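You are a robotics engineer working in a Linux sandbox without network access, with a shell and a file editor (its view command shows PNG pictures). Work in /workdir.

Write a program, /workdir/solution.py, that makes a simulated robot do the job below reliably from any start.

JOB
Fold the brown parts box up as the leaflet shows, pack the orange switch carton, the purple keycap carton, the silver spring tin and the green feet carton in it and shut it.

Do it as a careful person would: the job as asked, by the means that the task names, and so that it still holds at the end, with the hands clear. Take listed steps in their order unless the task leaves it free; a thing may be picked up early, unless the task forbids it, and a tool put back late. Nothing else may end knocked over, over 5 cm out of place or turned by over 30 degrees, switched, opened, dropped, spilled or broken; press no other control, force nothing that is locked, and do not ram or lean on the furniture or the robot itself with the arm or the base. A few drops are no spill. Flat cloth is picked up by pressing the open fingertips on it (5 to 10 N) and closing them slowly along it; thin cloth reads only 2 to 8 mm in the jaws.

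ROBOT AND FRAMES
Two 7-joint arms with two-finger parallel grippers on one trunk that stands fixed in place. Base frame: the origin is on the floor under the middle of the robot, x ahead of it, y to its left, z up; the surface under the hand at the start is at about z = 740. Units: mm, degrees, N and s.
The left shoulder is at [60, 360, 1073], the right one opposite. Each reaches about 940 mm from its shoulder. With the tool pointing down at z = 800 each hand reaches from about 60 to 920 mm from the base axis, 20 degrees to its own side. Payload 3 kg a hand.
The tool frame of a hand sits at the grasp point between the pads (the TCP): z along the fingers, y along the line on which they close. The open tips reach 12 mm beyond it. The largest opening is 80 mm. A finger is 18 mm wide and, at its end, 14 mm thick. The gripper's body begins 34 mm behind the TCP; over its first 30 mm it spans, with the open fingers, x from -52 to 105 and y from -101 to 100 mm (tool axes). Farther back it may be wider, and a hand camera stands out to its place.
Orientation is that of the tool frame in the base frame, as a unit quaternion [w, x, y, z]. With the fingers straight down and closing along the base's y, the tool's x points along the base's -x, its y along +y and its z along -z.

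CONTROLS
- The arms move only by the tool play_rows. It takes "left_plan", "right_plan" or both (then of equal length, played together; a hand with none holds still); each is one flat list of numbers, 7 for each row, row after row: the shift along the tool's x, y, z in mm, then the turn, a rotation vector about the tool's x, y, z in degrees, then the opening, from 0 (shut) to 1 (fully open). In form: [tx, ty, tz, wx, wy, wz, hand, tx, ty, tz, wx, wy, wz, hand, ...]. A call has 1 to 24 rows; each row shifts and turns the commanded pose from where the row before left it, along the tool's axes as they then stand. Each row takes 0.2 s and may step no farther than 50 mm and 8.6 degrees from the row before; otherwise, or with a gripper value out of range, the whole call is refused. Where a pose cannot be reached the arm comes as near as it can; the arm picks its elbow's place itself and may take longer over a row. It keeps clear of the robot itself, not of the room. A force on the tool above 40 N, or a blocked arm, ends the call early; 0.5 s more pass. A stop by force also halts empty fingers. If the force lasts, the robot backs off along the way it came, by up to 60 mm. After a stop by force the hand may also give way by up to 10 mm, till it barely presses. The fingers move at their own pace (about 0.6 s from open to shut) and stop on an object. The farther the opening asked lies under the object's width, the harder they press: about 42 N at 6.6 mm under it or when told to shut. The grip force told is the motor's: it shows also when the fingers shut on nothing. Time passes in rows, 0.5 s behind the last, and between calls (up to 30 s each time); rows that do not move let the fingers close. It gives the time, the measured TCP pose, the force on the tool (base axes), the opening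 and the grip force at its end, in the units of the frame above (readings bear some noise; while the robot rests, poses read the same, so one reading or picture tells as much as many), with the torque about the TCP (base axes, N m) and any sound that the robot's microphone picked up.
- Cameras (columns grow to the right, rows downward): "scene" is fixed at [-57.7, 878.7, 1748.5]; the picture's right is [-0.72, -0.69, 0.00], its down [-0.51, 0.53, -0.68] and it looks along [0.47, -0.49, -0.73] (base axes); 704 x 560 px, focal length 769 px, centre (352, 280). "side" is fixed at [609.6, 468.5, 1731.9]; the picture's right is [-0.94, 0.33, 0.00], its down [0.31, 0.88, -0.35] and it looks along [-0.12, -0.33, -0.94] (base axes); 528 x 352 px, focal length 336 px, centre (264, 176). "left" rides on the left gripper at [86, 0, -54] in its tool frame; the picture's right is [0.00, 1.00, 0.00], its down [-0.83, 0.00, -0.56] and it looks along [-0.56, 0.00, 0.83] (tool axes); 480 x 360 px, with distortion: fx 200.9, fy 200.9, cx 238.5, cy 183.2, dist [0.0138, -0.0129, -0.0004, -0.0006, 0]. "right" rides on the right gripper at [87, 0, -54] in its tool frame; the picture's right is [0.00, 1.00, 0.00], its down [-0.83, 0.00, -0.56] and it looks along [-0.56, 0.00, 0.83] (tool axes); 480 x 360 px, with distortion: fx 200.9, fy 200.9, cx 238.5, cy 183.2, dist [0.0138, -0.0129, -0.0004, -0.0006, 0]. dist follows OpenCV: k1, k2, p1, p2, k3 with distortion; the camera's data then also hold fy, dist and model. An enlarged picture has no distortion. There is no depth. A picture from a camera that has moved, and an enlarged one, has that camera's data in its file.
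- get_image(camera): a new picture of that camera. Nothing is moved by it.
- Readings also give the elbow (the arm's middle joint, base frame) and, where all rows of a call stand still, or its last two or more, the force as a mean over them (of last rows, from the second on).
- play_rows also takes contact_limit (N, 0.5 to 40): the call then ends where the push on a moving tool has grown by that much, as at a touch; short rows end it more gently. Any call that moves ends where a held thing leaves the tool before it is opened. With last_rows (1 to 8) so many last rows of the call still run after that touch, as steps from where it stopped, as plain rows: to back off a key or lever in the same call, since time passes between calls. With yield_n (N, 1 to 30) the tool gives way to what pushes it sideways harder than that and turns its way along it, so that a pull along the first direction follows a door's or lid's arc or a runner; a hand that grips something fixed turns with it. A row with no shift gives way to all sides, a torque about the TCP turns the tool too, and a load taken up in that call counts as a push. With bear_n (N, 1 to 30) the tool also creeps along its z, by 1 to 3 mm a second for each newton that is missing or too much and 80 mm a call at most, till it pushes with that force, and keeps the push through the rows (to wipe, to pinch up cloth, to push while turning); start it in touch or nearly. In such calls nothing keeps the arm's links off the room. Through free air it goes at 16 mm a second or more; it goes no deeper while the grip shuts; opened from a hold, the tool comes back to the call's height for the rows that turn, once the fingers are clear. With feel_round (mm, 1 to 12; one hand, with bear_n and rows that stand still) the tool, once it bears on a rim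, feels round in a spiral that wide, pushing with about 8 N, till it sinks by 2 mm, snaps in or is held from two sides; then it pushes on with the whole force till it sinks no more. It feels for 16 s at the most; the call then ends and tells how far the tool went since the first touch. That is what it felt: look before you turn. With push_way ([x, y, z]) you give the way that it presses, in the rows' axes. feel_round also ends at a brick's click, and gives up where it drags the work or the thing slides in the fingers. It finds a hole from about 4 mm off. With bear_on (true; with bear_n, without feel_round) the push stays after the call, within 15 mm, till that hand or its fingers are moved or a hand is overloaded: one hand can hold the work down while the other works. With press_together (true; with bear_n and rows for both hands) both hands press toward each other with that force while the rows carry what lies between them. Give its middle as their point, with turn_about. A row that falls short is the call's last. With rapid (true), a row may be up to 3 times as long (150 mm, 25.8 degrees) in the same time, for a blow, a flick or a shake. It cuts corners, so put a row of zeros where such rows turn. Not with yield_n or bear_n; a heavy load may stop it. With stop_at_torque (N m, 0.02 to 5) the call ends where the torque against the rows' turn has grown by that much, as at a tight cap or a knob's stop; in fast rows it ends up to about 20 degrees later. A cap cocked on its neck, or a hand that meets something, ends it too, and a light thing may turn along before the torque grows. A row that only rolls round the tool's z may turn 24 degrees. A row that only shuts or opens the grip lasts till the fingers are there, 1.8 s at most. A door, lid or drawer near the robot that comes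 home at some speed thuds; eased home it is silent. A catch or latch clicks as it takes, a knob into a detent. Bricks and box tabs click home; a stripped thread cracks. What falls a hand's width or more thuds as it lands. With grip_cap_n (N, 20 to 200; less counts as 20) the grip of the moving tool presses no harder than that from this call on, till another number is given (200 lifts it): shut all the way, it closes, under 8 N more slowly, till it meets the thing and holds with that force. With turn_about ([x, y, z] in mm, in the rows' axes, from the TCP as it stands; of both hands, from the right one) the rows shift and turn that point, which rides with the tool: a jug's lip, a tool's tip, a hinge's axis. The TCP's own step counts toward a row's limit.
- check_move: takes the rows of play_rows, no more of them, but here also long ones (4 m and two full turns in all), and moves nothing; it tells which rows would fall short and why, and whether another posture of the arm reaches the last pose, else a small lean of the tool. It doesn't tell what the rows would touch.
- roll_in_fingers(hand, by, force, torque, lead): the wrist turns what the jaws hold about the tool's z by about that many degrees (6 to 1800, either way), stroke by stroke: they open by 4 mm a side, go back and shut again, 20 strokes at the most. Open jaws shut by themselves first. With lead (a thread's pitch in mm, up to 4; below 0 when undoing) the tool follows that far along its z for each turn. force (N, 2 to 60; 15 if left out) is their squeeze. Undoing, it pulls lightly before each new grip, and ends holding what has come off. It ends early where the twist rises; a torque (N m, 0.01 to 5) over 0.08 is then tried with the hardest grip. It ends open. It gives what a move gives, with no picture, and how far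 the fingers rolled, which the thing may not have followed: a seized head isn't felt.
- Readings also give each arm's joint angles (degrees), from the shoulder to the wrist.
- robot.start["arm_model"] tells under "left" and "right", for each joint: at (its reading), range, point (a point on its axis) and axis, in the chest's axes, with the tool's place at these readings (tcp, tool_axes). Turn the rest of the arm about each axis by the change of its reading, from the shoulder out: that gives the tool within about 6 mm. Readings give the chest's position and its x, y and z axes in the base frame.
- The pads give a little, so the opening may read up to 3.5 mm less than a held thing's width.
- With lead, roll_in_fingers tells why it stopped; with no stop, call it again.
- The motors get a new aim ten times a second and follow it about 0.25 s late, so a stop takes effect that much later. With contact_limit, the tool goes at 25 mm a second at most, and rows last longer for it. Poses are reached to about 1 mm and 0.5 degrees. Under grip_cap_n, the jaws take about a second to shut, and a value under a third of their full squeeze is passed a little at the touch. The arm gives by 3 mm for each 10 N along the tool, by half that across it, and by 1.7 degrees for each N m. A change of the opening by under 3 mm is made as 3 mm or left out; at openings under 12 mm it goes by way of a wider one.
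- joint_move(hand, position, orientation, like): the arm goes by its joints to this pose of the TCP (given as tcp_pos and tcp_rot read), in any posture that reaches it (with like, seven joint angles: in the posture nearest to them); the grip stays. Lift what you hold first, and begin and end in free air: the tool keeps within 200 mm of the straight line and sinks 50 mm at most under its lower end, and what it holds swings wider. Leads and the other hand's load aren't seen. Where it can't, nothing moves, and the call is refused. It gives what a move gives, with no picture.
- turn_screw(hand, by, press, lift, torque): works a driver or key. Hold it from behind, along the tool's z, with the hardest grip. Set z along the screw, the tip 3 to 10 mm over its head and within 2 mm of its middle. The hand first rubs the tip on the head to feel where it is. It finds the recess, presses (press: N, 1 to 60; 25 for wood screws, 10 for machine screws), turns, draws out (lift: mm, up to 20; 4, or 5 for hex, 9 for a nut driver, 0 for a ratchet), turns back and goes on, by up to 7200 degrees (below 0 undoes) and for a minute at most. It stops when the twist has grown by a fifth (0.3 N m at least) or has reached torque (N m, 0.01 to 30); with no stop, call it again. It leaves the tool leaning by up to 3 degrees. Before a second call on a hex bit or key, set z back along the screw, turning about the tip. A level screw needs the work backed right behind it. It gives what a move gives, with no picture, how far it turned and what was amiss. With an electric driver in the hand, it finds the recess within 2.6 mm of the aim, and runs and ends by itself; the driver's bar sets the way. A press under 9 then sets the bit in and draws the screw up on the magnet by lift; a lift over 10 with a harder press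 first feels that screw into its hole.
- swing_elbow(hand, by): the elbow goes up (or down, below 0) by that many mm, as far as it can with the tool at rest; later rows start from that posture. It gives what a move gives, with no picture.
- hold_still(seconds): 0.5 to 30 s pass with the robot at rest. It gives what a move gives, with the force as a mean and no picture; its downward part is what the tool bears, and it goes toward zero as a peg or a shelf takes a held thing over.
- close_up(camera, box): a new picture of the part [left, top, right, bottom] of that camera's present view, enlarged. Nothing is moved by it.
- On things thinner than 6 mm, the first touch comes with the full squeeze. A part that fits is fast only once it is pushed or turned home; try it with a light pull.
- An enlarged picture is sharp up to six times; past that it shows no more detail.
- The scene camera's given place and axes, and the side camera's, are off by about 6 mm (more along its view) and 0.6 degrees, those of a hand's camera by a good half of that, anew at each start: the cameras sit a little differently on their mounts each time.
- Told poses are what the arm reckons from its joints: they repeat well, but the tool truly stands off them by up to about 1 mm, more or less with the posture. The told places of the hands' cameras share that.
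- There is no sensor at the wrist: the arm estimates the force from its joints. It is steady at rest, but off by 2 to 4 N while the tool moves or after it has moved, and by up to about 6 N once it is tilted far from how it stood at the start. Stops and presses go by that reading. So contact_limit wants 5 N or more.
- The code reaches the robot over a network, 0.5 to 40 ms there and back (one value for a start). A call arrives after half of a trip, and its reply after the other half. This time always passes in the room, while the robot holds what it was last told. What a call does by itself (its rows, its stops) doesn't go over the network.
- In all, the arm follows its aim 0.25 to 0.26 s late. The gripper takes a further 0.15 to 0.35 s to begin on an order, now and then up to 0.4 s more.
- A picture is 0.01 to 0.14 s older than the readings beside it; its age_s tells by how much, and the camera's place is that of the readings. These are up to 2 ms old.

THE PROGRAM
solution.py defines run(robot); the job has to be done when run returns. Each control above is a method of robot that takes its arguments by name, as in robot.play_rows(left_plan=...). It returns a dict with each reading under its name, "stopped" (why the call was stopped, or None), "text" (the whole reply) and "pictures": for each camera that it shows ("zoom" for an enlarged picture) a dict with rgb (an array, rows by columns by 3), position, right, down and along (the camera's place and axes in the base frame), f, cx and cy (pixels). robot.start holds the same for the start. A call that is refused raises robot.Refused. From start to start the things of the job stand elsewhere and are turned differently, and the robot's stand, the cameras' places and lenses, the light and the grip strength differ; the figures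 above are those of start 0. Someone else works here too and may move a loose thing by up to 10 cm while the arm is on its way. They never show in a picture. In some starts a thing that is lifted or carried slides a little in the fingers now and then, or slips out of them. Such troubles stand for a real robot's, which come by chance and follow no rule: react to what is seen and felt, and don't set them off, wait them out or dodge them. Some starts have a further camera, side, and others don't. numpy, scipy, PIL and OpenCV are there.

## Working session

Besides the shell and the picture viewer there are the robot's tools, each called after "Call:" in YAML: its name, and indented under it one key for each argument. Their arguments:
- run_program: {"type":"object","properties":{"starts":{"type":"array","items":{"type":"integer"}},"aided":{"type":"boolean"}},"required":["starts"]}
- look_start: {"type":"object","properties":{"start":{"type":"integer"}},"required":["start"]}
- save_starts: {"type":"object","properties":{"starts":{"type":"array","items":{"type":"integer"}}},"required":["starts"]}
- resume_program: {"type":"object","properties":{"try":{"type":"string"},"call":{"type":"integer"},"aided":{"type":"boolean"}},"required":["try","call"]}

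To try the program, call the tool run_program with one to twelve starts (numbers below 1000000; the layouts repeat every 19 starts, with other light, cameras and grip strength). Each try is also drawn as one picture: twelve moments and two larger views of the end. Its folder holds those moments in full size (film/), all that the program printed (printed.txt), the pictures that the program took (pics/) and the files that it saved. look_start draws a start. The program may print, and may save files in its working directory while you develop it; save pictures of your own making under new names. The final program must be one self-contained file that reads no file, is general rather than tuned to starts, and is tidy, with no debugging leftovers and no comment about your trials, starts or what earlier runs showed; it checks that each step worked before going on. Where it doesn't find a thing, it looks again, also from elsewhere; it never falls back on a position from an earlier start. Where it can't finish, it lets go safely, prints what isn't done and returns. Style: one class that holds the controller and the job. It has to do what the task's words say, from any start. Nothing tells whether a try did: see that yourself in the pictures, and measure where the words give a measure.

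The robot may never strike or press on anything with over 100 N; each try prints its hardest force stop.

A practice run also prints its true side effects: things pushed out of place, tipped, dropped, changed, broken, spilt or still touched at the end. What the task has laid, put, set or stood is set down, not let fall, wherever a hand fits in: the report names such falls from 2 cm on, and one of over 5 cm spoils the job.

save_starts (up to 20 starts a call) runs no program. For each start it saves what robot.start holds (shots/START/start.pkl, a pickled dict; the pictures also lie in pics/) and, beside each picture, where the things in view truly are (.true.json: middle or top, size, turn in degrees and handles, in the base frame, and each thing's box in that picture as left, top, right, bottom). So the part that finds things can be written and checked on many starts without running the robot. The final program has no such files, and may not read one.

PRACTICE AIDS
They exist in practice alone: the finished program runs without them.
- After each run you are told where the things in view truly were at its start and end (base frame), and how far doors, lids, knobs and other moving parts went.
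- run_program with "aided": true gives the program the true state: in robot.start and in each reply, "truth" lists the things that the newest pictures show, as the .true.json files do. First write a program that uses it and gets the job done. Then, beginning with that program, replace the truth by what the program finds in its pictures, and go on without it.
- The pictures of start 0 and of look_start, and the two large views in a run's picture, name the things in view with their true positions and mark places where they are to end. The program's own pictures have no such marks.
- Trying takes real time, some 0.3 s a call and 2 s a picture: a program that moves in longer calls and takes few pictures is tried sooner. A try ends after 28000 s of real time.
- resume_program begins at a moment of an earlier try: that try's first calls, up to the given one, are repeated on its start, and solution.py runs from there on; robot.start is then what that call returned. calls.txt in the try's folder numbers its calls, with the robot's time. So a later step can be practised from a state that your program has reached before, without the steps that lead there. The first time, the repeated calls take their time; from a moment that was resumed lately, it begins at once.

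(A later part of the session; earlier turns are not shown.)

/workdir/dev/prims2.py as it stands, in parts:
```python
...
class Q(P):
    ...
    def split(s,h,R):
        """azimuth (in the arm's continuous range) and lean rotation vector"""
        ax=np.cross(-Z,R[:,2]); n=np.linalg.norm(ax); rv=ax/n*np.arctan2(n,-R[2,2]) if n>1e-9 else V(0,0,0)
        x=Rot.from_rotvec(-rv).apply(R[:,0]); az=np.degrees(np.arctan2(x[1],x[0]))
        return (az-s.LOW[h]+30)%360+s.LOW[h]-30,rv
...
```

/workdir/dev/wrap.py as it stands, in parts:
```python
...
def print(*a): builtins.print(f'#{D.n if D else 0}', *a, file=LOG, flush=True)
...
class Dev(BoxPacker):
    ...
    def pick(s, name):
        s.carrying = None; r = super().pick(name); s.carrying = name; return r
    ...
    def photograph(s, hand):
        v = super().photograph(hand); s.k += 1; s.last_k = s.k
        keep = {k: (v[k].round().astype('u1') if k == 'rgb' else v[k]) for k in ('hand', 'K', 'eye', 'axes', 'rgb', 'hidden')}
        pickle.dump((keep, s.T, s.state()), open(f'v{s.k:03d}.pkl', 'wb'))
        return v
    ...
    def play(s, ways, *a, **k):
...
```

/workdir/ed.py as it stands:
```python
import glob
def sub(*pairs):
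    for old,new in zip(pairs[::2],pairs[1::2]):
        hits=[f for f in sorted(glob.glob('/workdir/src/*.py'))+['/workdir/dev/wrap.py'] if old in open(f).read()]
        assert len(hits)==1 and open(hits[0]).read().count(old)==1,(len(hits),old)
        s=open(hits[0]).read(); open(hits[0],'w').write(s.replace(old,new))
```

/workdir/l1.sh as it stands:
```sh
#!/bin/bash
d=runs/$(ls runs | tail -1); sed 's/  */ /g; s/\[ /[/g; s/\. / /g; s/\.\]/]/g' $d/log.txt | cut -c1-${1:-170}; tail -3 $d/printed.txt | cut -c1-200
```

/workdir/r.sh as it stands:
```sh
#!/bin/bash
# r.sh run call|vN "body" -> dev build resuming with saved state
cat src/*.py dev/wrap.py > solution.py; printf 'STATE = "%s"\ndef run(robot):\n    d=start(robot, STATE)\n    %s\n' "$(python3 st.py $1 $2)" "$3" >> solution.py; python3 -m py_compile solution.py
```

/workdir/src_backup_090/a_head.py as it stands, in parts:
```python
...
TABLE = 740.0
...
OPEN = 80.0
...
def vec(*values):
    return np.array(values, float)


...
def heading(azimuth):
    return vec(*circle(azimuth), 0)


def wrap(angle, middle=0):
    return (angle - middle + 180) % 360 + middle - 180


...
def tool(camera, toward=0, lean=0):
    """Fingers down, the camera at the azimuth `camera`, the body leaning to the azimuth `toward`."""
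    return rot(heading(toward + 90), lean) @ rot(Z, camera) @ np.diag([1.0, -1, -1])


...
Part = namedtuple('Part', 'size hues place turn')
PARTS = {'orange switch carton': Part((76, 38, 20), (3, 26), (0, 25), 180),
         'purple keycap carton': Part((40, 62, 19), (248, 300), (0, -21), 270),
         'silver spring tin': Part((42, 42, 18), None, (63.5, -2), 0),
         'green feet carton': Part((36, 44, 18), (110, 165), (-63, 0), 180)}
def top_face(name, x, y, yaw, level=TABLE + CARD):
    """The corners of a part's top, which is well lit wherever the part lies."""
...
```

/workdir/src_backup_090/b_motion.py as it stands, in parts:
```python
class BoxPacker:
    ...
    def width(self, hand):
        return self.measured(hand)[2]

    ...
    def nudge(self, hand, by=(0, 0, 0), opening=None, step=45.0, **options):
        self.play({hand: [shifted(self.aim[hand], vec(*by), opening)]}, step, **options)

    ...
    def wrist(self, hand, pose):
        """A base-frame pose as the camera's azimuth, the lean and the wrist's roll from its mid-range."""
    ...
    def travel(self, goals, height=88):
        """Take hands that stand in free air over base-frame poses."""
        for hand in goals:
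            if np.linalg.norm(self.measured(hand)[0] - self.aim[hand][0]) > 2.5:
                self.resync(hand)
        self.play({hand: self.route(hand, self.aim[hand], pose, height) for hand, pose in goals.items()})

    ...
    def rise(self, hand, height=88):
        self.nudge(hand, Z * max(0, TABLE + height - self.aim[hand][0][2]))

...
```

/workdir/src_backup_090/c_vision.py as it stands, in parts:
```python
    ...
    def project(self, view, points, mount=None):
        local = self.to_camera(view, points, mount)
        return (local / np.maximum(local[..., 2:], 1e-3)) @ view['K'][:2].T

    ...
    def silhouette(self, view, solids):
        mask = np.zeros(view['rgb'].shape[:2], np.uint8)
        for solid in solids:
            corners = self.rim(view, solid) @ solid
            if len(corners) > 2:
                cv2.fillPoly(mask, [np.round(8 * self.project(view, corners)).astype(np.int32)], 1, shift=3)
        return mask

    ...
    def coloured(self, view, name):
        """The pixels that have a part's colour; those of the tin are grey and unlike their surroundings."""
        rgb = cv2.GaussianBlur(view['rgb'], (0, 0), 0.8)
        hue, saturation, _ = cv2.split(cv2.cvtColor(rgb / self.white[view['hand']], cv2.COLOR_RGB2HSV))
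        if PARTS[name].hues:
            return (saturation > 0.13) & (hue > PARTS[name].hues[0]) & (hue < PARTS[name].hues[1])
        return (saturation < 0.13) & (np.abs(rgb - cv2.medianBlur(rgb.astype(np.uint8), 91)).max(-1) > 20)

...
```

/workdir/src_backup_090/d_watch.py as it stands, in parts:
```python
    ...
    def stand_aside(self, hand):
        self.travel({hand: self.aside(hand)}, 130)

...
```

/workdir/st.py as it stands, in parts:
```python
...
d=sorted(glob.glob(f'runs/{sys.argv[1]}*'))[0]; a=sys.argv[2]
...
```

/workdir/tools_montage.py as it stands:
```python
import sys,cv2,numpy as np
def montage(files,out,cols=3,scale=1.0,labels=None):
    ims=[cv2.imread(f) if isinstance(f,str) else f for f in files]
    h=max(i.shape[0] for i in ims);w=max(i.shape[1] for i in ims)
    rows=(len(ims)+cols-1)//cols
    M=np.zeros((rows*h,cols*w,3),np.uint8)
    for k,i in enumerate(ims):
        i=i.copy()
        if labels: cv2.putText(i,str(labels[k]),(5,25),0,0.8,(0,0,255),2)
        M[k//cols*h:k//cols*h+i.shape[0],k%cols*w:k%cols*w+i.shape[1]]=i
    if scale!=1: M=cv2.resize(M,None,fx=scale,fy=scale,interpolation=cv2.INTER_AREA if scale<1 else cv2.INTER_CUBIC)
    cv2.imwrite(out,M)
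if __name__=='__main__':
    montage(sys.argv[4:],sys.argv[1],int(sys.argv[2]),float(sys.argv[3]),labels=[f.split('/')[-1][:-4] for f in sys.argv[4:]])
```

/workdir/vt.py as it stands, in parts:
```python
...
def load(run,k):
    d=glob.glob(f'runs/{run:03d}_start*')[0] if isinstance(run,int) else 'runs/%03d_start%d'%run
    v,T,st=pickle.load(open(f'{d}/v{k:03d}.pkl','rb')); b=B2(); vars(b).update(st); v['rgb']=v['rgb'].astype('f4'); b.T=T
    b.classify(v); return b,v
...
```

```bash
cd /workdir && cat > tmp/c1.py <<'EOF'
exec(open('vt.py').read())
ims=[];lab=[]
def tp(b,name):
    t=b.T[name]; return vec(*t['centre'][:2], t['yaw'] + (0 if name[0] == 'o' else 90), t['foot_top_z'][0])
for st in (12,5,18,13):
  for k in (57,58):
    b,v=load((90,st),k)
    out=[]
    for name in PARTS:
        if name not in b.T: continue
        m=cv2.erode(b.silhouette(v,[top_face(name,*tp(b,name))]),np.ones((3,3)))>0
        m&=~v['hidden']
        rgb=cv2.GaussianBlur(v['rgb'],(0,0),.8)
        h,s,val=cv2.split(cv2.cvtColor(rgb/b.white[v['hand']],cv2.COLOR_RGB2HSV))
        if m.sum(): out.append(f"{name[:3]} rgb {np.median(rgb[m],0).round()} h {np.percentile(h[m],[10,50,90]).round()} s {np.percentile(100*s[m],[10,50,90]).round()}")
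    print(st,k,b.white[v['hand']],*out,sep='\n   ')
    if k==57:
        im=v['rgb'].clip(0,255).astype('u1')[...,::-1].copy(); ims.append(im); lab.append(st)
montage(ims,'tmp/a.png',2,1.3,lab)
EOF
python3 tmp/c1.py
```

```text
12
   57
   [177.8 183.2 177. ]
   ora rgb [251. 182. 127.] h [21. 26. 29.] s [31. 48. 63.]
   pur rgb [139. 101. 198.] h [262. 265. 267.] s [32. 49. 55.]
   sil rgb [209. 213. 213.] h [236. 269. 289.] s [2. 3. 7.]
   gre rgb [196. 227. 182.] h [ 67.  99. 140.] s [10. 19. 25.]
12
   58
   [177.8 183.2 177. ]
   ora rgb [251. 200. 127.] h [30. 34. 41.] s [28. 48. 59.]
   pur rgb [170. 136. 241.] h [260. 262. 270.] s [24. 45. 53.]
   sil rgb [229. 232. 231.] h [247. 287. 327.] s [2. 3. 5.]
   gre rgb [ 96. 199. 145.] h [147. 149. 157.] s [26. 50. 58.]
5
   57
   [166.5 168.1 156.2]
   ora rgb [250. 164.  92.] h [25. 27. 29.] s [41. 60. 70.]
   pur rgb [204. 184. 235.] h [254. 259. 261.] s [10. 27. 39.]
   sil rgb [231. 227. 213.] h [ 17. 237. 312.] s [2. 5. 8.]
   gre rgb [ 89. 185. 123.] h [144. 146. 153.] s [32. 50. 58.]
5
   58
   [166.5 168.1 156.2]
   ora rgb [243. 170. 120.] h [19. 25. 27.] s [30. 46. 59.]
   pur rgb [145. 103. 206.] h [261. 262. 263.] s [35. 52. 57.]
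   sil rgb [227. 230. 229.] h [235. 243. 249.] s [4. 7. 8.]
   gre rgb [ 91. 193. 127.] h [144. 146. 152.] s [32. 51. 59.]
18
   57
   [152.3 154.3 141. ]
   ora rgb [249. 154.  79.] h [24. 27. 29.] s [43. 65. 76.]
   pur rgb [186. 162. 209.] h [259. 264. 269.] s [20. 29. 43.]
   sil rgb [196. 193. 172.] h [ 15.  30. 289.] s [2. 5. 7.]
   gre rgb [116. 193. 136.] h [144. 146. 155.] s [27. 39. 49.]
18
   58
   [152.3 154.3 141. ]
   ora rgb [249. 163.  85.] h [25. 27. 31.] s [41. 62. 73.]
   pur rgb [138. 100. 190.] h [260. 262. 263.] s [35. 50. 56.]
   sil rgb [254. 254. 253.] h [243. 248. 249.] s [7. 9. 9.]
   gre rgb [ 90. 183. 119.] h [143. 146. 152.] s [32. 49. 59.]
13
   57
   [179.2 184.3 178.2]
   ora rgb [250. 155.  85.] h [24. 26. 28.] s [45. 65. 75.]
   pur rgb [194. 177. 227.] h [257. 264. 272.] s [15. 25. 37.]
   sil rgb [202. 203. 190.] h [ 33.  42. 278.] s [2. 5. 9.]
   gre rgb [106. 186. 137.] h [144. 146. 155.] s [26. 41. 50.]
13
   58
   [179.2 184.3 178.2]
   ora rgb [242. 154.  85.] h [25. 26. 27.] s [45. 64. 74.]
   pur rgb [124.  93. 186.] h [259. 261. 262.] s [34. 51. 56.]
   sil rgb [240. 243. 245.] h [229. 261. 279.] s [4. 4. 6.]
   gre rgb [ 82. 174. 120.] h [143. 144. 153.] s [33. 50. 60.]
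```

View /workdir/tmp/a.png

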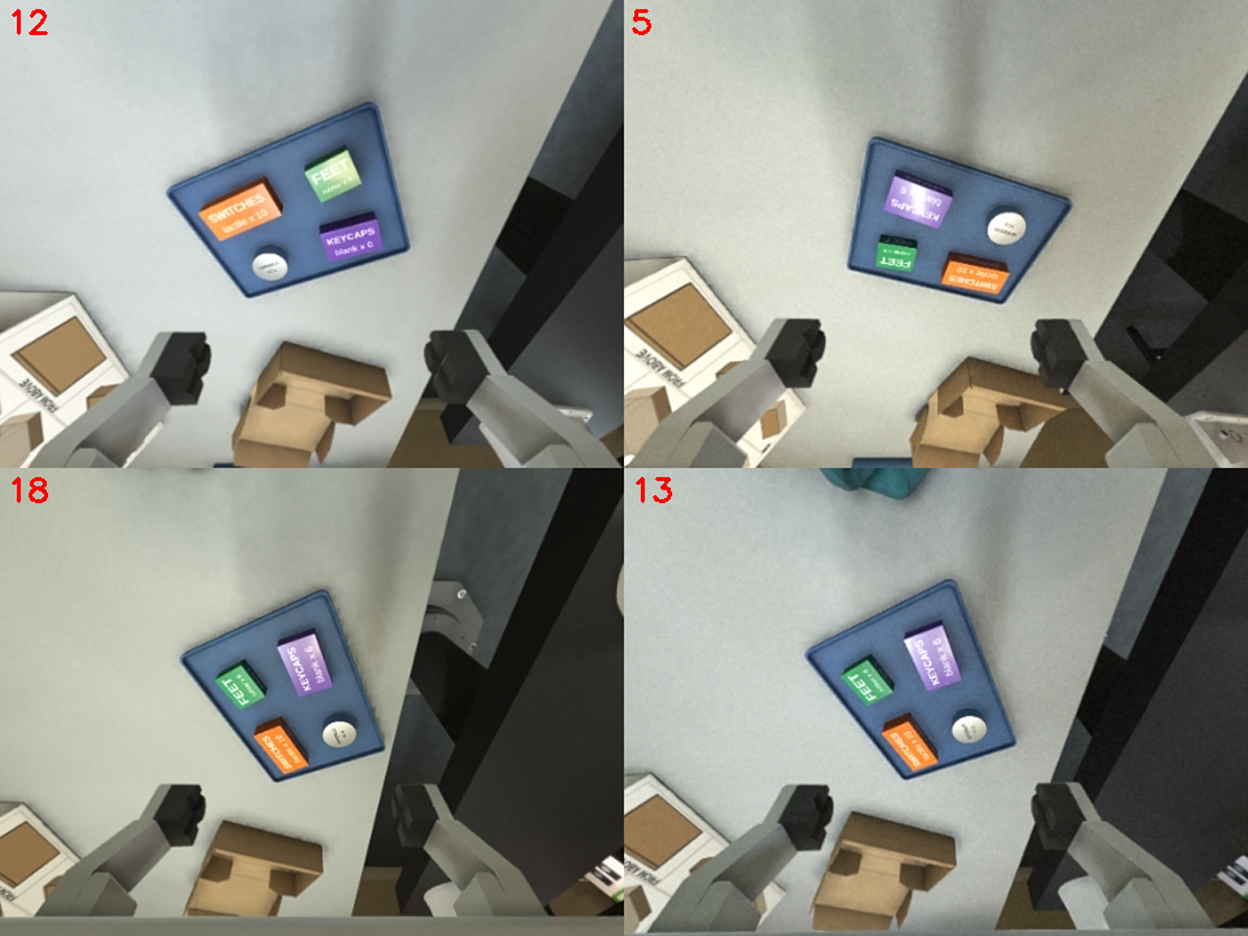

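```bash
cd /workdir && cat tr.py; grep -l "left the tool" runs/*/log.txt | tr '\n' ' '; echo; grep -H "MOVED" runs/*/log.txt | cut -c1-150
```

```text
"""tr.py run_dir_prefix from to : per-call trace"""
import sys,glob,pickle,numpy as np
from scipy.spatial.transform import Rotation as Rot
np.set_printoptions(precision=1,suppress=True,linewidth=200)
def trace(p):
    f=open(sorted(glob.glob(f'runs/{p}*'))[0]+'/trace.pkl','rb'); out=[]
    while True:
        try: out.append(pickle.load(f))
        except EOFError: return out
def line(c):
    r=c['reply']; s=f"#{c['n']} {c['who'][0]}"
    if c['control']!='play_rows': s+=' '+c['control']
    b=c['box'] if c['box'] is not None else np.zeros(3); B=Rot.from_euler('z',-b[2],degrees=True).as_matrix()
    for h in('left','right'):
        if h+'_plan' in c['args']:
            p,R,o=c['aim'][h]; t=B@(p+12*R[:,2]-[b[0],b[1],740])
            s+=f" {h[0]}{len(c['args'][h+'_plan'])//7} {t.round()} lag{B@(np.array(r[h+'_tcp_pos'])-p)} w{r[h+'_gripper_width']} F{(B@np.array(r[h+'_wrist_force'])).round()}"
    for k in r:
        if k in('stopped','heard') and r[k] or 'reach' in k: s+=f' {k}:{str(r[k])[:70]}'
    import re
    return re.sub(r'\.(?=[ \]])','',re.sub(' +',' ',s)).replace('[ ','[').replace(' ]',']')
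if __name__=='__main__':
    for c in trace(sys.argv[1]):
        if int(sys.argv[2])<=c['n']<=int(sys.argv[3]) and c['control']!='get_image':
            print(line(c))
            if len(sys.argv)>4: print(c['text'])
runs/032_start4/log.txt runs/037_start4/log.txt runs/090_start2/log.txt 
runs/067_start4/log.txt:#16 MOVED orange switch carton [437.0, -211.0, 754.0] [508.0, 174.0, 818.0] -24.0 0
runs/067_start4/log.txt:#24 MOVED orange switch carton [508.0, 174.0, 818.0] [509.0, 173.0, 753.0] -24.0 0
runs/067_start4/log.txt:#45 MOVED purple keycap carton [558.0, -193.0, 753.0] [490.0, 134.0, 818.0] -24.0 1
runs/067_start4/log.txt:#53 MOVED purple keycap carton [490.0, 134.0, 818.0] [491.0, 134.0, 752.0] -24.0 0
runs/067_start4/log.txt:#74 MOVED silver spring tin [490.0, -266.0, 753.0] [557.0, 123.0, 821.0] 113.0 0
runs/067_start4/log.txt:#82 MOVED silver spring tin [557.0, 123.0, 821.0] [557.0, 124.0, 752.0] 112.0 0
runs/067_start4/log.txt:#103 MOVED green feet carton [505.0, -137.0, 753.0] [443.0, 177.0, 820.0] -114.0 0
runs/067_start4/log.txt:#111 MOVED green feet carton [443.0, 177.0, 820.0] [444.0, 178.0, 752.0] -115.0 0
runs/067_start4/log.txt:#143 MOVED orange switch carton [510.0, 174.0, 753.0] [515.0, 168.0, 753.0] -23.0 0
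runs/067_start4/log.txt:#143 MOVED purple keycap carton [491.0, 135.0, 752.0] [497.0, 127.0, 752.0] -24.0 0
runs/067_start4/log.txt:#143 MOVED silver spring tin [557.0, 124.0, 752.0] [561.0, 118.0, 752.0] 113.0 0
runs/067_start4/log.txt:#143 MOVED green feet carton [444.0, 178.0, 752.0] [449.0, 170.0, 752.0] -114.0 0
runs/083_start9/log.txt:#464 MOVED green  [ 523. -201.  753.] [ 450. -187.  753.] -35.0 0
runs/090_start13/log.txt:#435 MOVED purple [ 423. -231.  753.] [ 434. -203.  753.] -69.0 0
runs/090_start13/log.txt:#578 MOVED orange [513. 172. 753.] [532. 161. 753.] 154.0 0
runs/090_start13/log.txt:#578 MOVED purple [493. 132. 752.] [511. 120. 752.] -26.0 0
runs/090_start13/log.txt:#578 MOVED silver [557. 119. 752.] [575. 108. 752.] 1.0 0
runs/090_start18/log.txt:#563 MOVED orange [512. 172. 753.] [528. 162. 753.] 154.0 0
runs/090_start18/log.txt:#563 MOVED purple [492. 131. 752.] [508. 120. 752.] -25.0 0
runs/090_start18/log.txt:#563 MOVED silver [558. 120. 752.] [574. 110. 752.] -1.0 0
runs/090_start2/log.txt:#507 MOVED silver [ 637. -156.  753.] [ 617. -151.  765.] 88.0 85
runs/090_start5/log.txt:#536 MOVED orange [551. 173. 753.] [562. 166. 753.] 155.0 0
runs/090_start5/log.txt:#536 MOVED purple [529. 131. 752.] [542. 124. 752.] -25.0 0
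runs/090_start5/log.txt:#536 MOVED silver [596. 121. 752.] [608. 114. 752.] 47.0 0
```

```bash
cd /workdir && python3 tr.py 090_start2 494 504 | cut -c1-220; python3 tr.py 090_start2 501 501 t | cut -c1-300 | head -20; cat runs/090_start2/printed.txt | tail -5; grep -h "left the tool" runs/032_start4/log.txt runs/037_start4/log.txt | cut -c1-200; python3 - <<'EOF'
exec(open('vt.py').read())
b,v=load((90,2),85)
for n,t in b.T.items():
    if 'wall' not in n and 'ear' not in n and 'lid' not in n and 'side' not in n: print(n,{k:x for k,x in t.items() if k not in('name','box')})
EOF
```

```text
#495 pick r2 [254 -219 41] lag[0.4 0 -0.2] w59.9 F[3 1 0]
#496 pick r1 [254 -219 41] lag[0.2 0 -0.3] w59.9 F[3 1 -0]
#498 pick r1 [254 -219 41] lag[0.4 -0.5 -0.4] w59.9 F[3 1 0]
#499 pick r6 [254 -219 11] lag[0.5 -0.4 -0.1] w59.9 F[0 1 1]
#500 pick r1 [254 -219 11] lag[0.2 -0.3 -0.1] w40.3 F[1 2 0]
#501 hover r11 [64 -2 80] lag[158.2 -178.6 -0.4] w0.0 F[3 0 -1] stopped:stopped in row 4 (right hand): the held thing left the tool; the comma
#502 let_go l1 [-230 374 218] lag[0.7 0.1 0.4] w79.9 F[-0 -1 1]
#503 let_go r1 [222 -181 80] lag[-0.4 0.3 0.1] w14.0 F[1 -0 -1]
#504 let_go r2 [222 -181 95] lag[-0.4 0.3 -0.1] w14.0 F[2 1 -0]
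#501 hover r11 [64 -2 80] lag[158.2 -178.6 -0.4] w0.0 F[3 0 -1] stopped:stopped in row 4 (right hand): the held thing left the tool; the comma
time: 846.0
left_tcp_pos: [451.3, 588.7, 970.5]
left_tcp_rot: [0.093, 0.701, 0.701, -0.091]
left_wrist_force: [-0.7, 0.9, 2.2]
left_ft_torque: [-0.06, -0.03, 0.06]
left_gripper_width: 79.9
left_grip_force: 0.1
left_joint angles: [-25.8, -3.6, -8.4, 137.7, 14.5, 55.1, -133.4]
left_elbow: [110.0, 398.1, 1394.0]
right_tcp_pos: [623.9, -106.6, 831.6]
right_tcp_rot: [-0.001, 0.775, -0.632, -0.001]
right_wrist_force: [3.0, -1.2, -0.9]
right_ft_torque: [0.35, 0.25, -0.05]
right_gripper_width: 0.0
right_grip_force: 18.1
right_joint angles: [19.2, 31.7, 5.1, 112.0, -4.2, 36.3, -74.7]
right_elbow: [281.0, -276.0, 1297.9]
right joints allow a turn about the tool's z of: [230.0, -160.0]
chest position: [0.1, -0.2, 1073.0]
   STOP stopped in row 7 (left hand): the held thing left the tool; the commanded pose is now the measured one
   STOP stopped in row 2 (right hand): the held thing left the tool; the commanded pose is now the measured one
brown parts box {'centre': [500.0, 151.0, 741.0], 'size': [193.0, 123.0, 3.0], 'yaw': -25.0, 'tilt': 0, 'foot_top_z': [740.0, 743.0]}
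orange switch carton {'centre': [511.0, 173.0, 753.0], 'size': [76.0, 38.0, 20.0], 'yaw': -25.0, 'tilt': 0, 'foot_top_z': [743.0, 763.0]}
purple keycap carton {'centre': [492.0, 132.0, 752.0], 'size': [62.0, 40.0, 19.0], 'yaw': 155.0, 'tilt': 0, 'foot_top_z': [743.0, 762.0]}
silver spring tin {'centre': [617.0, -151.0, 765.0], 'size': [42.0, 42.0, 18.0], 'yaw': 88.0, 'tilt': 85, 'foot_top_z': [735.0, 795.0]}
green feet carton {'centre': [508.0, -146.0, 753.0], 'size': [44.0, 36.0, 18.0], 'yaw': 146.0, 'tilt': 0, 'foot_top_z': [744.0, 762.0]}
blue order tray {'centre': [574.0, -153.0, 746.0], 'size': [220.0, 170.0, 12.0], 'yaw': 140.0, 'tilt': 0, 'foot_top_z': [740.0, 752.0]}
yellow duster {'centre': [693.0, 707.0, 767.0], 'corners': [[567.0, 731.0, 759.0], [582.0, 701.0, 792.0], [782.0, 662.0, 755.0], [808.0, 703.0, 745.0]], 'top_z': 804.0, 'own_corners': [[710.0, 665.0, 745.0], [808.0, 703.0, 745.0], [733.0, 642.0, 745.0], [579.0, 713.0, 741.0]], 'lies_open': 0.25}
teal t-shirt {'centre': [579.0, -536.0, 786.0], 'corners': [[492.0, -622.0, 807.0], [674.0, -638.0, 755.0], [659.0, -441.0, 745.0], [533.0, -418.0, 750.0]], 'top_z': 881.0, 'own_corners': [[677.0, -579.0, 742.0], [645.0, -560.0, 741.0], [676.0, -496.0, 770.0], [675.0, -510.0, 744.0]], 'lies_open': 0.12, 'neck': [520.0, -514.0, 819.0]}
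```

```bash
cd /workdir && cat st.py; for s in 12 5 18; do grep -h "ctf" runs/090_start$s/log.txt | cut -c1-80; done; grep -h -m2 -o "stopped[^|]*contact[^|]*" runs/*/log.txt | sort | uniq -c | sort -rn | head -3 | cut -c1-250; grep -rh -m1 -o "STOP.*\(touch\|grown\|limit\).*" runs/0[0-6]*/log.txt | head -2 | cut -c1-250
```

```text
import sys,glob,pickle,base64,os
d=sorted(glob.glob(f'runs/{sys.argv[1]}*'))[0]; a=sys.argv[2]
if a[0]=='v':
    k=int(a[1:]); st=pickle.load(open(f'{d}/v{k+1:03d}.pkl','rb'))[2]; st['aim']=pickle.load(open(f'{d}/v{k:03d}.pkl','rb'))[2]['aim']
    st={k:st[k] for k in ('box','angle','mount','white','edge','leaflet','tray','tray_middle','packed','locked','aim')}
else:
    n=max(int(os.path.basename(f)[1:-4]) for f in glob.glob(f'{d}/s[0-9]*.pkl') if int(os.path.basename(f)[1:-4])<=int(a))
    st=pickle.load(open(f'{d}/s{n}.pkl','rb'))
    if n!=int(a):
        from tr import trace
        c=[c for c in trace(sys.argv[1]) if c['n']==int(a)][0]; st.update(aim=c['aim'],box=c['box'])
print(base64.b64encode(pickle.dumps(st)).decode())
#379 v56 ctf [500,150,-26]  lid=10 lf=60
#380 v56 ctf [538,150,-25] ERR [-0.1  0.  -0.4] [671 871] lid=12 lf=59
#399 v56 ctf [501,149,334]  lid=12 lf=59
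STOP stopped in row 3 (left hand): the force on the tool passed its limit at 41 N (the readings are from after the 
STOP stopped in row 4 (right hand): the force on the tool passed its limit at 40 N (the readings are from after the
```

```bash
cd /workdir && cat > tmp/e2.py <<'EOF'
from ed import sub
sub("'orange switch carton': Part((76, 38, 20), (3, 26), (0, 25), 180)","'orange switch carton': Part((76, 38, 20), (3, 42), (0, 25), 180)")
sub("(110, 165), (-63, 0)","(70, 170), (-63, 0)")
sub("""        if PARTS[name].hues:
            return (saturation > 0.13) & (hue > PARTS[name].hues[0]) & (hue < PARTS[name].hues[1])
""","""        if PARTS[name].hues:
            brown = (hue > 26) & (hue < 50) & (rgb[..., 0] < 235)
            return (saturation > 0.13) & (hue > PARTS[name].hues[0]) & (hue < PARTS[name].hues[1]) & ~brown
""")
sub("found > 0.7 * sought + 3 and share","found > 0.65 * sought + 3 and share")
EOF
PYTHONPATH=$PYTHONPATH:. python3 tmp/e2.py
cat >> dev/wrap.py <<'EOF'

def named(letter): return next(n for n in PARTS if n[0] == letter)
def drop(d, letter, where, height, lean=0, toward=0, shots=()):
    """pick a part and let it fall at where(part's place)"""
    name = named(letter); d.untouched = False; d.stand_aside('left'); g = d.pick(name); d.carrying = None
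    xy = np.asarray(where(g[0][:2]), float)[:2]; az = d.wrist('right', g)[0]
    pose = vec(*xy, TABLE + height), tool(az, az + toward, lean), 0
    d.travel({'right': pose}, 110); d.play({'right': [pose]}, 20); d.nudge('right', opening=OPEN); d.rise('right', 150)
    for c in shots:
        d.travel({'right': (vec(xy[0] + 20, xy[1] - 15, TABLE + 210) + 70 * heading(c), tool(c), OPEN)}, 130); d.photograph('right')
    if not shots: d.photograph('right')
    t = d.T[name]; print('DROP', letter, f'v{d.k}', t['centre'], t['yaw'], t['tilt'])
def at_part(d, letter, off): return lambda p: vec(*d.T[named(letter)]['centre'][:2]) + off
S4 = (360, 270, 180, 90)
EOF
./r.sh 090_start12 379 "drop(d,'o',lambda p:d.at((0,-130,0)),75,45,180,S4); drop(d,'s',lambda p:p,70,50,180,S4); drop(d,'g',at_part(d,'p',(22,15)),50,0,0,S4)"
```

```text
(no output)
```

Call:
resume_program:
  try: "090_start12"
  call: 379
  aided: true

```text
start 12: the program ran to its end; ended at 791 s after 80 calls; force stops 0; side effects: pb switches was dropped, not set down; orange switch carton was let fall 6 cm into its place; silver spring tin was let fall 5 cm into its place; picture: runs/091_start12/film.png
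truly, at the start (base frame, mm): brown parts box middle [597.0, 182.0, 741.0], turned -14.0 degrees; orange switch carton middle [589.0, -192.0, 754.0], turned -155.0 degrees; brown parts box inside top [597.0, 184.0, 743.0], turned -14.0 degrees; purple keycap carton middle [472.0, -156.0, 753.0], turned -162.0 degrees; silver spring tin middle [565.0, -119.0, 753.0], turned -158.0 degrees; green feet carton middle [496.0, -229.0, 753.0], turned -152.0 degrees; brown parts box lid middle [637.0, 344.0, 741.0], turned to -0.0 degrees (shut 90.0, open 0.0); brown parts box back wall middle [617.0, 266.0, 741.0], turned to -0.0 degrees (shut 90.0, open 0.0); brown parts box lid flap middle [655.0, 419.0, 741.0], turned to 0.0 degrees (shut 90.0, open 0.0); brown parts box left lid wing middle [531.0, 373.0, 741.0], turned to 0.0 degrees (shut 90.0, open 0.0); brown parts box right lid wing middle [744.0, 321.0, 741.0], turned to 0.0 degrees (shut 90.0, open 0.0); brown parts box left back ear middle [500.0, 294.0, 741.0], turned to 0.0 degrees (shut 90.0, open 0.0); brown parts box right back ear middle [735.0, 236.0, 741.0], turned to 0.0 degrees (shut 90.0, open 0.0); blue order tray middle [533.0, -173.0, 746.0], turned -158.0 degrees; brown parts box left side middle [479.0, 211.0, 741.0], turned to 0.0 degrees (shut 90.0, open 0.0); brown parts box right side middle [714.0, 153.0, 741.0], turned to 0.0 degrees (shut 90.0, open 0.0)
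truly, at the end (base frame, mm): brown parts box middle [500.0, 150.0, 741.0], turned -26.0 degrees; orange switch carton middle [416.0, 20.0, 750.0], turned -155.0 degrees; brown parts box inside top [501.0, 152.0, 743.0], turned -26.0 degrees; purple keycap carton middle [472.0, -156.0, 753.0], turned -162.0 degrees; silver spring tin middle [565.0, -142.0, 753.0], turned -158.0 degrees; green feet carton middle [495.0, -141.0, 772.0], turned -153.0 degrees; blue order tray middle [533.0, -173.0, 746.0], turned -158.0 degrees; brown parts box right front ear middle [536.0, 68.0, 767.0], turned to 89.6 degrees (shut 90.0, open 0.0); brown parts box wall top middle [475.0, 98.0, 791.0], turned to 80.5 degrees (shut 90.0, open 0.0); brown parts box front wall middle [474.0, 95.0, 766.0], turned to 89.5 degrees (shut 90.0, open 0.0); brown parts box inner wall middle [477.0, 101.0, 768.0], turned to 98.6 degrees (shut 90.0, open 0.0); brown parts box right side middle [588.0, 108.0, 766.0], turned to 88.9 degrees (shut 90.0, open 0.0); brown parts box left front ear middle [414.0, 127.0, 767.0], turned to 89.6 degrees (shut 90.0, open 0.0); yellow duster middle [643.0, 706.0, 767.0], its own corners [[661.0, 664.0, 745.0], [758.0, 703.0, 745.0], [683.0, 642.0, 745.0], [530.0, 712.0, 741.0]], 25% lying open; brown parts box left lid wing middle [487.0, 334.0, 786.0], turned to 92.3 degrees (shut 90.0, open 0.0); brown parts box lid flap middle [596.0, 350.0, 806.0], turned to 59.7 degrees (shut 90.0, open 0.0)
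truly, parts that move: brown parts box lid turns from 90 (shut) to 0 (open) degrees: -0 at the start, -0.7 to 24 on the way, 9.5 at the end; brown parts box back wall turns from 90 (shut) to 0 (open) degrees: -0 at the start, -1.1 to 9.4 on the way, 9.4 at the end; brown parts box lid flap turns from 90 (shut) to 0 (open) degrees: 0 at the start, -0.3 to 104.4 on the way, 59.7 at the end; brown parts box left lid wing turns from 90 (shut) to 0 (open) degrees: 0 at the start, 0 to 156.4 on the way, 92.3 at the end; brown parts box right lid wing turns from 90 (shut) to 0 (open) degrees: 0 at the start, 0 to 152.7 on the way, 90.1 at the end; brown parts box left back ear turns from 90 (shut) to 0 (open) degrees: 0 at the start, -12.4 to 145.5 on the way, 85.6 at the end; brown parts box right back ear turns from 90 (shut) to 0 (open) degrees: 0 at the start, -11.3 to 145.7 on the way, 85.5 at the end; brown parts box left side turns from 90 (shut) to 0 (open) degrees: 0 at the start, 0 to 140.5 on the way, 88.9 at the end
```

```bash
cd /workdir && ./l1.sh
```

```text
#21 MOVED orange [589 -192 754] [416 20 750] -155.0 0
#28 DROP o v8 [416.0, 20.0, 750.0] -155.0 0
#48 MOVED silver [565 -119 753] [565 -142 753] -158.0 0
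#54 DROP s v16 [565.0, -142.0, 753.0] -158.0 0
#74 MOVED green [496 -229 753] [495 -141 772] -153.0 0
#80 DROP g v24 [495.0, -141.0, 772.0] -153.0 0
```

```bash
cd /workdir && python3 - <<'EOF'
s=open('dev/wrap.py').read()
s=s.replace("""az = d.wrist('right', g)[0]
""","""az = d.wrist('right', g)[0]
    if lean > 55:
        d.nudge('right', opening=d.width('right') + 12); d.play({'right': [(g[0] + 2 * Z, tool(az, az, 20), d.aim['right'][2])]}); d.nudge('right', opening=0)
""").replace("pose = vec(*xy, TABLE + height), tool(az, az + toward, lean), 0","az = az if turn is None else turn; pose = vec(*xy, TABLE + height), tool(az, az + toward, lean), 0").replace("toward=0, shots=()):","toward=0, shots=(), turn=None):").replace("d.nudge('right', opening=OPEN); d.rise('right', 150)","d.nudge('right', opening=OPEN); d.nudge('right', -50 * pose[1][:, 2]); d.rise('right', 150)")
open('dev/wrap.py','w').write(s)
EOF
./r.sh 090_start12 379 "drop(d,'o',lambda p:p,62,66,180,S4,330); drop(d,'s',lambda p:d.at((-30,-130,0)),42,66,180,S4,330); drop(d,'g',at_part(d,'p',(8,-29)),40,0,0,S4); drop(d,'p',lambda p:d.at((40,-62,0)),85,0,0,S4,240)"
```

```text
(no output)
```

Call:
resume_program:
  try: "090_start12"
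  call: 379
  aided: true

```text
start 12: the program crashed; ended at 780 s after 75 calls; force stops 0; side effects: pb switches is still touched; silver spring tin was let fall 2 cm into its place; picture: runs/092_start12/film.png
truly, at the start (base frame, mm): brown parts box middle [597.0, 182.0, 741.0], turned -14.0 degrees; orange switch carton middle [589.0, -192.0, 754.0], turned -155.0 degrees; brown parts box inside top [597.0, 184.0, 743.0], turned -14.0 degrees; purple keycap carton middle [472.0, -156.0, 753.0], turned -162.0 degrees; silver spring tin middle [565.0, -119.0, 753.0], turned -158.0 degrees; green feet carton middle [496.0, -229.0, 753.0], turned -152.0 degrees; brown parts box lid middle [637.0, 344.0, 741.0], turned to -0.0 degrees (shut 90.0, open 0.0); brown parts box back wall middle [617.0, 266.0, 741.0], turned to -0.0 degrees (shut 90.0, open 0.0); brown parts box lid flap middle [655.0, 419.0, 741.0], turned to 0.0 degrees (shut 90.0, open 0.0); brown parts box left lid wing middle [531.0, 373.0, 741.0], turned to 0.0 degrees (shut 90.0, open 0.0); brown parts box right lid wing middle [744.0, 321.0, 741.0], turned to 0.0 degrees (shut 90.0, open 0.0); brown parts box left back ear middle [500.0, 294.0, 741.0], turned to 0.0 degrees (shut 90.0, open 0.0); brown parts box right back ear middle [735.0, 236.0, 741.0], turned to 0.0 degrees (shut 90.0, open 0.0); blue order tray middle [533.0, -173.0, 746.0], turned -158.0 degrees; brown parts box left side middle [479.0, 211.0, 741.0], turned to 0.0 degrees (shut 90.0, open 0.0); brown parts box right side middle [714.0, 153.0, 741.0], turned to 0.0 degrees (shut 90.0, open 0.0)
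truly, at the end (base frame, mm): brown parts box middle [488.0, 156.0, 741.0], turned -26.0 degrees; orange switch carton middle [597.0, -197.0, 782.0], turned -123.0 degrees; brown parts box inside top [489.0, 157.0, 743.0], turned -26.0 degrees; purple keycap carton middle [472.0, -156.0, 753.0], turned -162.0 degrees; silver spring tin middle [428.0, 41.0, 761.0], turned -118.0 degrees; green feet carton middle [496.0, -229.0, 753.0], turned -152.0 degrees; blue order tray middle [533.0, -173.0, 746.0], turned -158.0 degrees; yellow duster middle [643.0, 706.0, 767.0], its own corners [[661.0, 664.0, 745.0], [758.0, 703.0, 745.0], [683.0, 642.0, 745.0], [530.0, 712.0, 741.0]], 25% lying open; brown parts box left lid wing middle [477.0, 340.0, 786.0], turned to 92.3 degrees (shut 90.0, open 0.0); teal t-shirt middle [529.0, -536.0, 786.0], its own corners (two of the hem, then the upper outer ends) [[627.0, -579.0, 742.0], [595.0, -560.0, 741.0], [625.0, -496.0, 770.0], [625.0, -511.0, 744.0]], the middle of its top edge [470.0, -515.0, 819.0], 12% lying open; brown parts box lid flap middle [586.0, 354.0, 805.0], turned to 59.7 degrees (shut 90.0, open 0.0); brown parts box front wall middle [460.0, 101.0, 766.0], turned to 89.4 degrees (shut 90.0, open 0.0); brown parts box wall top middle [462.0, 103.0, 791.0], turned to 85.2 degrees (shut 90.0, open 0.0); brown parts box inner wall middle [464.0, 107.0, 767.0], turned to 94.0 degrees (shut 90.0, open 0.0); blue cloth basket middle [680.0, 710.0, 757.0], turned -90.0 degrees; brown parts box right side middle [575.0, 113.0, 766.0], turned to 89.0 degrees (shut 90.0, open 0.0)
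truly, parts that move: brown parts box lid turns from 90 (shut) to 0 (open) degrees: -0 at the start, -0 to 9.5 on the way, 9.2 at the end; brown parts box back wall turns from 90 (shut) to 0 (open) degrees: -0 at the start, -0 to 9.5 on the way, 9.5 at the end; brown parts box lid flap turns from 90 (shut) to 0 (open) degrees: 0 at the start, 0 to 59.7 on the way, 59.7 at the end; brown parts box left lid wing turns from 90 (shut) to 0 (open) degrees: 0 at the start, 0 to 92.3 on the way, 92.3 at the end; brown parts box right lid wing turns from 90 (shut) to 0 (open) degrees: 0 at the start, 0 to 90.1 on the way, 90.1 at the end; brown parts box left back ear turns from 90 (shut) to 0 (open) degrees: 0 at the start, 0 to 85.6 on the way, 85.6 at the end; brown parts box right back ear turns from 90 (shut) to 0 (open) degrees: 0 at the start, 0 to 85.5 on the way, 85.5 at the end; brown parts box left side turns from 90 (shut) to 0 (open) degrees: 0 at the start, 0 to 89 on the way, 89 at the end
Traceback (most recent call last):
  File "solution.py", line 1387, in run
    drop(d,'o',lambda p:p,62,66,180,S4,330); drop(d,'s',lambda p:d.at((-30,-130,0)),42,66,180,S4,330); drop(d,'g',at_part(d,'p',(8,-29)),40,0,0,S4); drop(d,'p',lambda p:d.at((40,-62,0)),85,0,0,S4,240)
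                                                                                                       ~~~~^^^^^^^^^^^^^^^^^^^^^^^^^^^^^^^^^^^^^^^^
  File "solution.py", line 1372, in drop
    name = named(letter); d.untouched = False; d.stand_aside('left'); g = d.pick(name); d.carrying = None
                                                                          ~~~~~~^^^^^^
  File "solution.py", line 1278, in pick
    s.carrying = None; r = super().pick(name); s.carrying = name; return r
                           ~~~~~~~~~~~~^^^^^^
  File "solution.py", line 1141, in pick
    self.play({'right': [grip()]}, 5, contact_limit=10)
    ~~~~~~~~~^^^^^^^^^^^^^^^^^^^^^^^^^^^^^^^^^^^^^^^^^^
  File "solution.py", line 1333, in play
    super().play(ways, *a, **k)
    ~~~~~~~~~~~~^^^^^^^^^^^^^^^
  File "solution.py", line 268, in play
    raise Setback(trouble)
<run_path>.Setback: stopped in row 5 (right hand): the force on the tool changed by as much as was asked; the commanded pose now lies on the row's line, as far along as the tool got
```

```bash
cd /workdir && ./l1.sh
```

```text
#25 MOVED orange [589 -192 754] [596 -197 782] -23.0 90
#31 DROP o v8 [596.0, -197.0, 782.0] -23.0 90
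#50 OFF r run [0.6 0.5 5.7] 3.9
#51 OFF r drop [0.5 0.5 5.8] 3.7
#55 MOVED silver [565 -119 753] [428 41 761] -118.0 85
#62 DROP s v16 [428.0, 41.0, 761.0] -118.0 85
#75 KEY [('stopped in row 5 (right hand)', "the force on the tool changed by as much as was asked; the commanded pose now lies on the row's line, as far along as the tool
  File "solution.py", line 268, in play
    raise Setback(trouble)
<run_path>.Setback: stopped in row 5 (right hand): the force on the tool changed by as much as was asked; the commanded pose now lies on the row's line, as far along as the tool got
```

```bash
cd /workdir && cat > tmp/c2.py <<'EOF'
import sys
exec(open('vt.py').read())
def nm(l): return next(n for n in PARTS if n[0]==l)
def crops(cases,extra=None,r=40,sc=3):
    rows=[]
    for run,ks,l in cases:
        row=[]
        c=vec(*load(run,ks[-1])[0].T[nm(l)]['centre'])
        for k in ks:
            b,v=load(run,k); u,w=b.project(v,c).round().astype(int); P=100
            im=cv2.copyMakeBorder(v['rgb'].clip(0,255).astype('u1')[...,::-1],P,P,P,P,0)[w+P-r:w+P+r,u+P-r:u+P+r]
            m=cv2.copyMakeBorder(b.coloured(v,nm(l)).astype('u1'),P,P,P,P,0)[w+P-r:w+P+r,u+P-r:u+P+r]
            im=cv2.resize(im,None,fx=sc,fy=sc,interpolation=cv2.INTER_CUBIC); m=cv2.resize(m,None,fx=sc,fy=sc,interpolation=0)
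            cv2.drawContours(im,cv2.findContours(m,cv2.RETR_LIST,cv2.CHAIN_APPROX_NONE)[0],-1,(0,0,255),1)
            row.append(im)
        while len(row)<4: row.append(0*row[0])
        rows.append(np.hstack(row))
    cv2.imwrite('tmp/a.png',np.vstack(rows))
if __name__=='__main__': crops([(92,[5,6,7,8],'o'),(92,[13,14,15,16],'s'),((90,2),[85,86,91,92],'s'),(91,[21,22,23,24],'g')])
EOF
python3 tmp/c2.py
```

```text
(no output)
```

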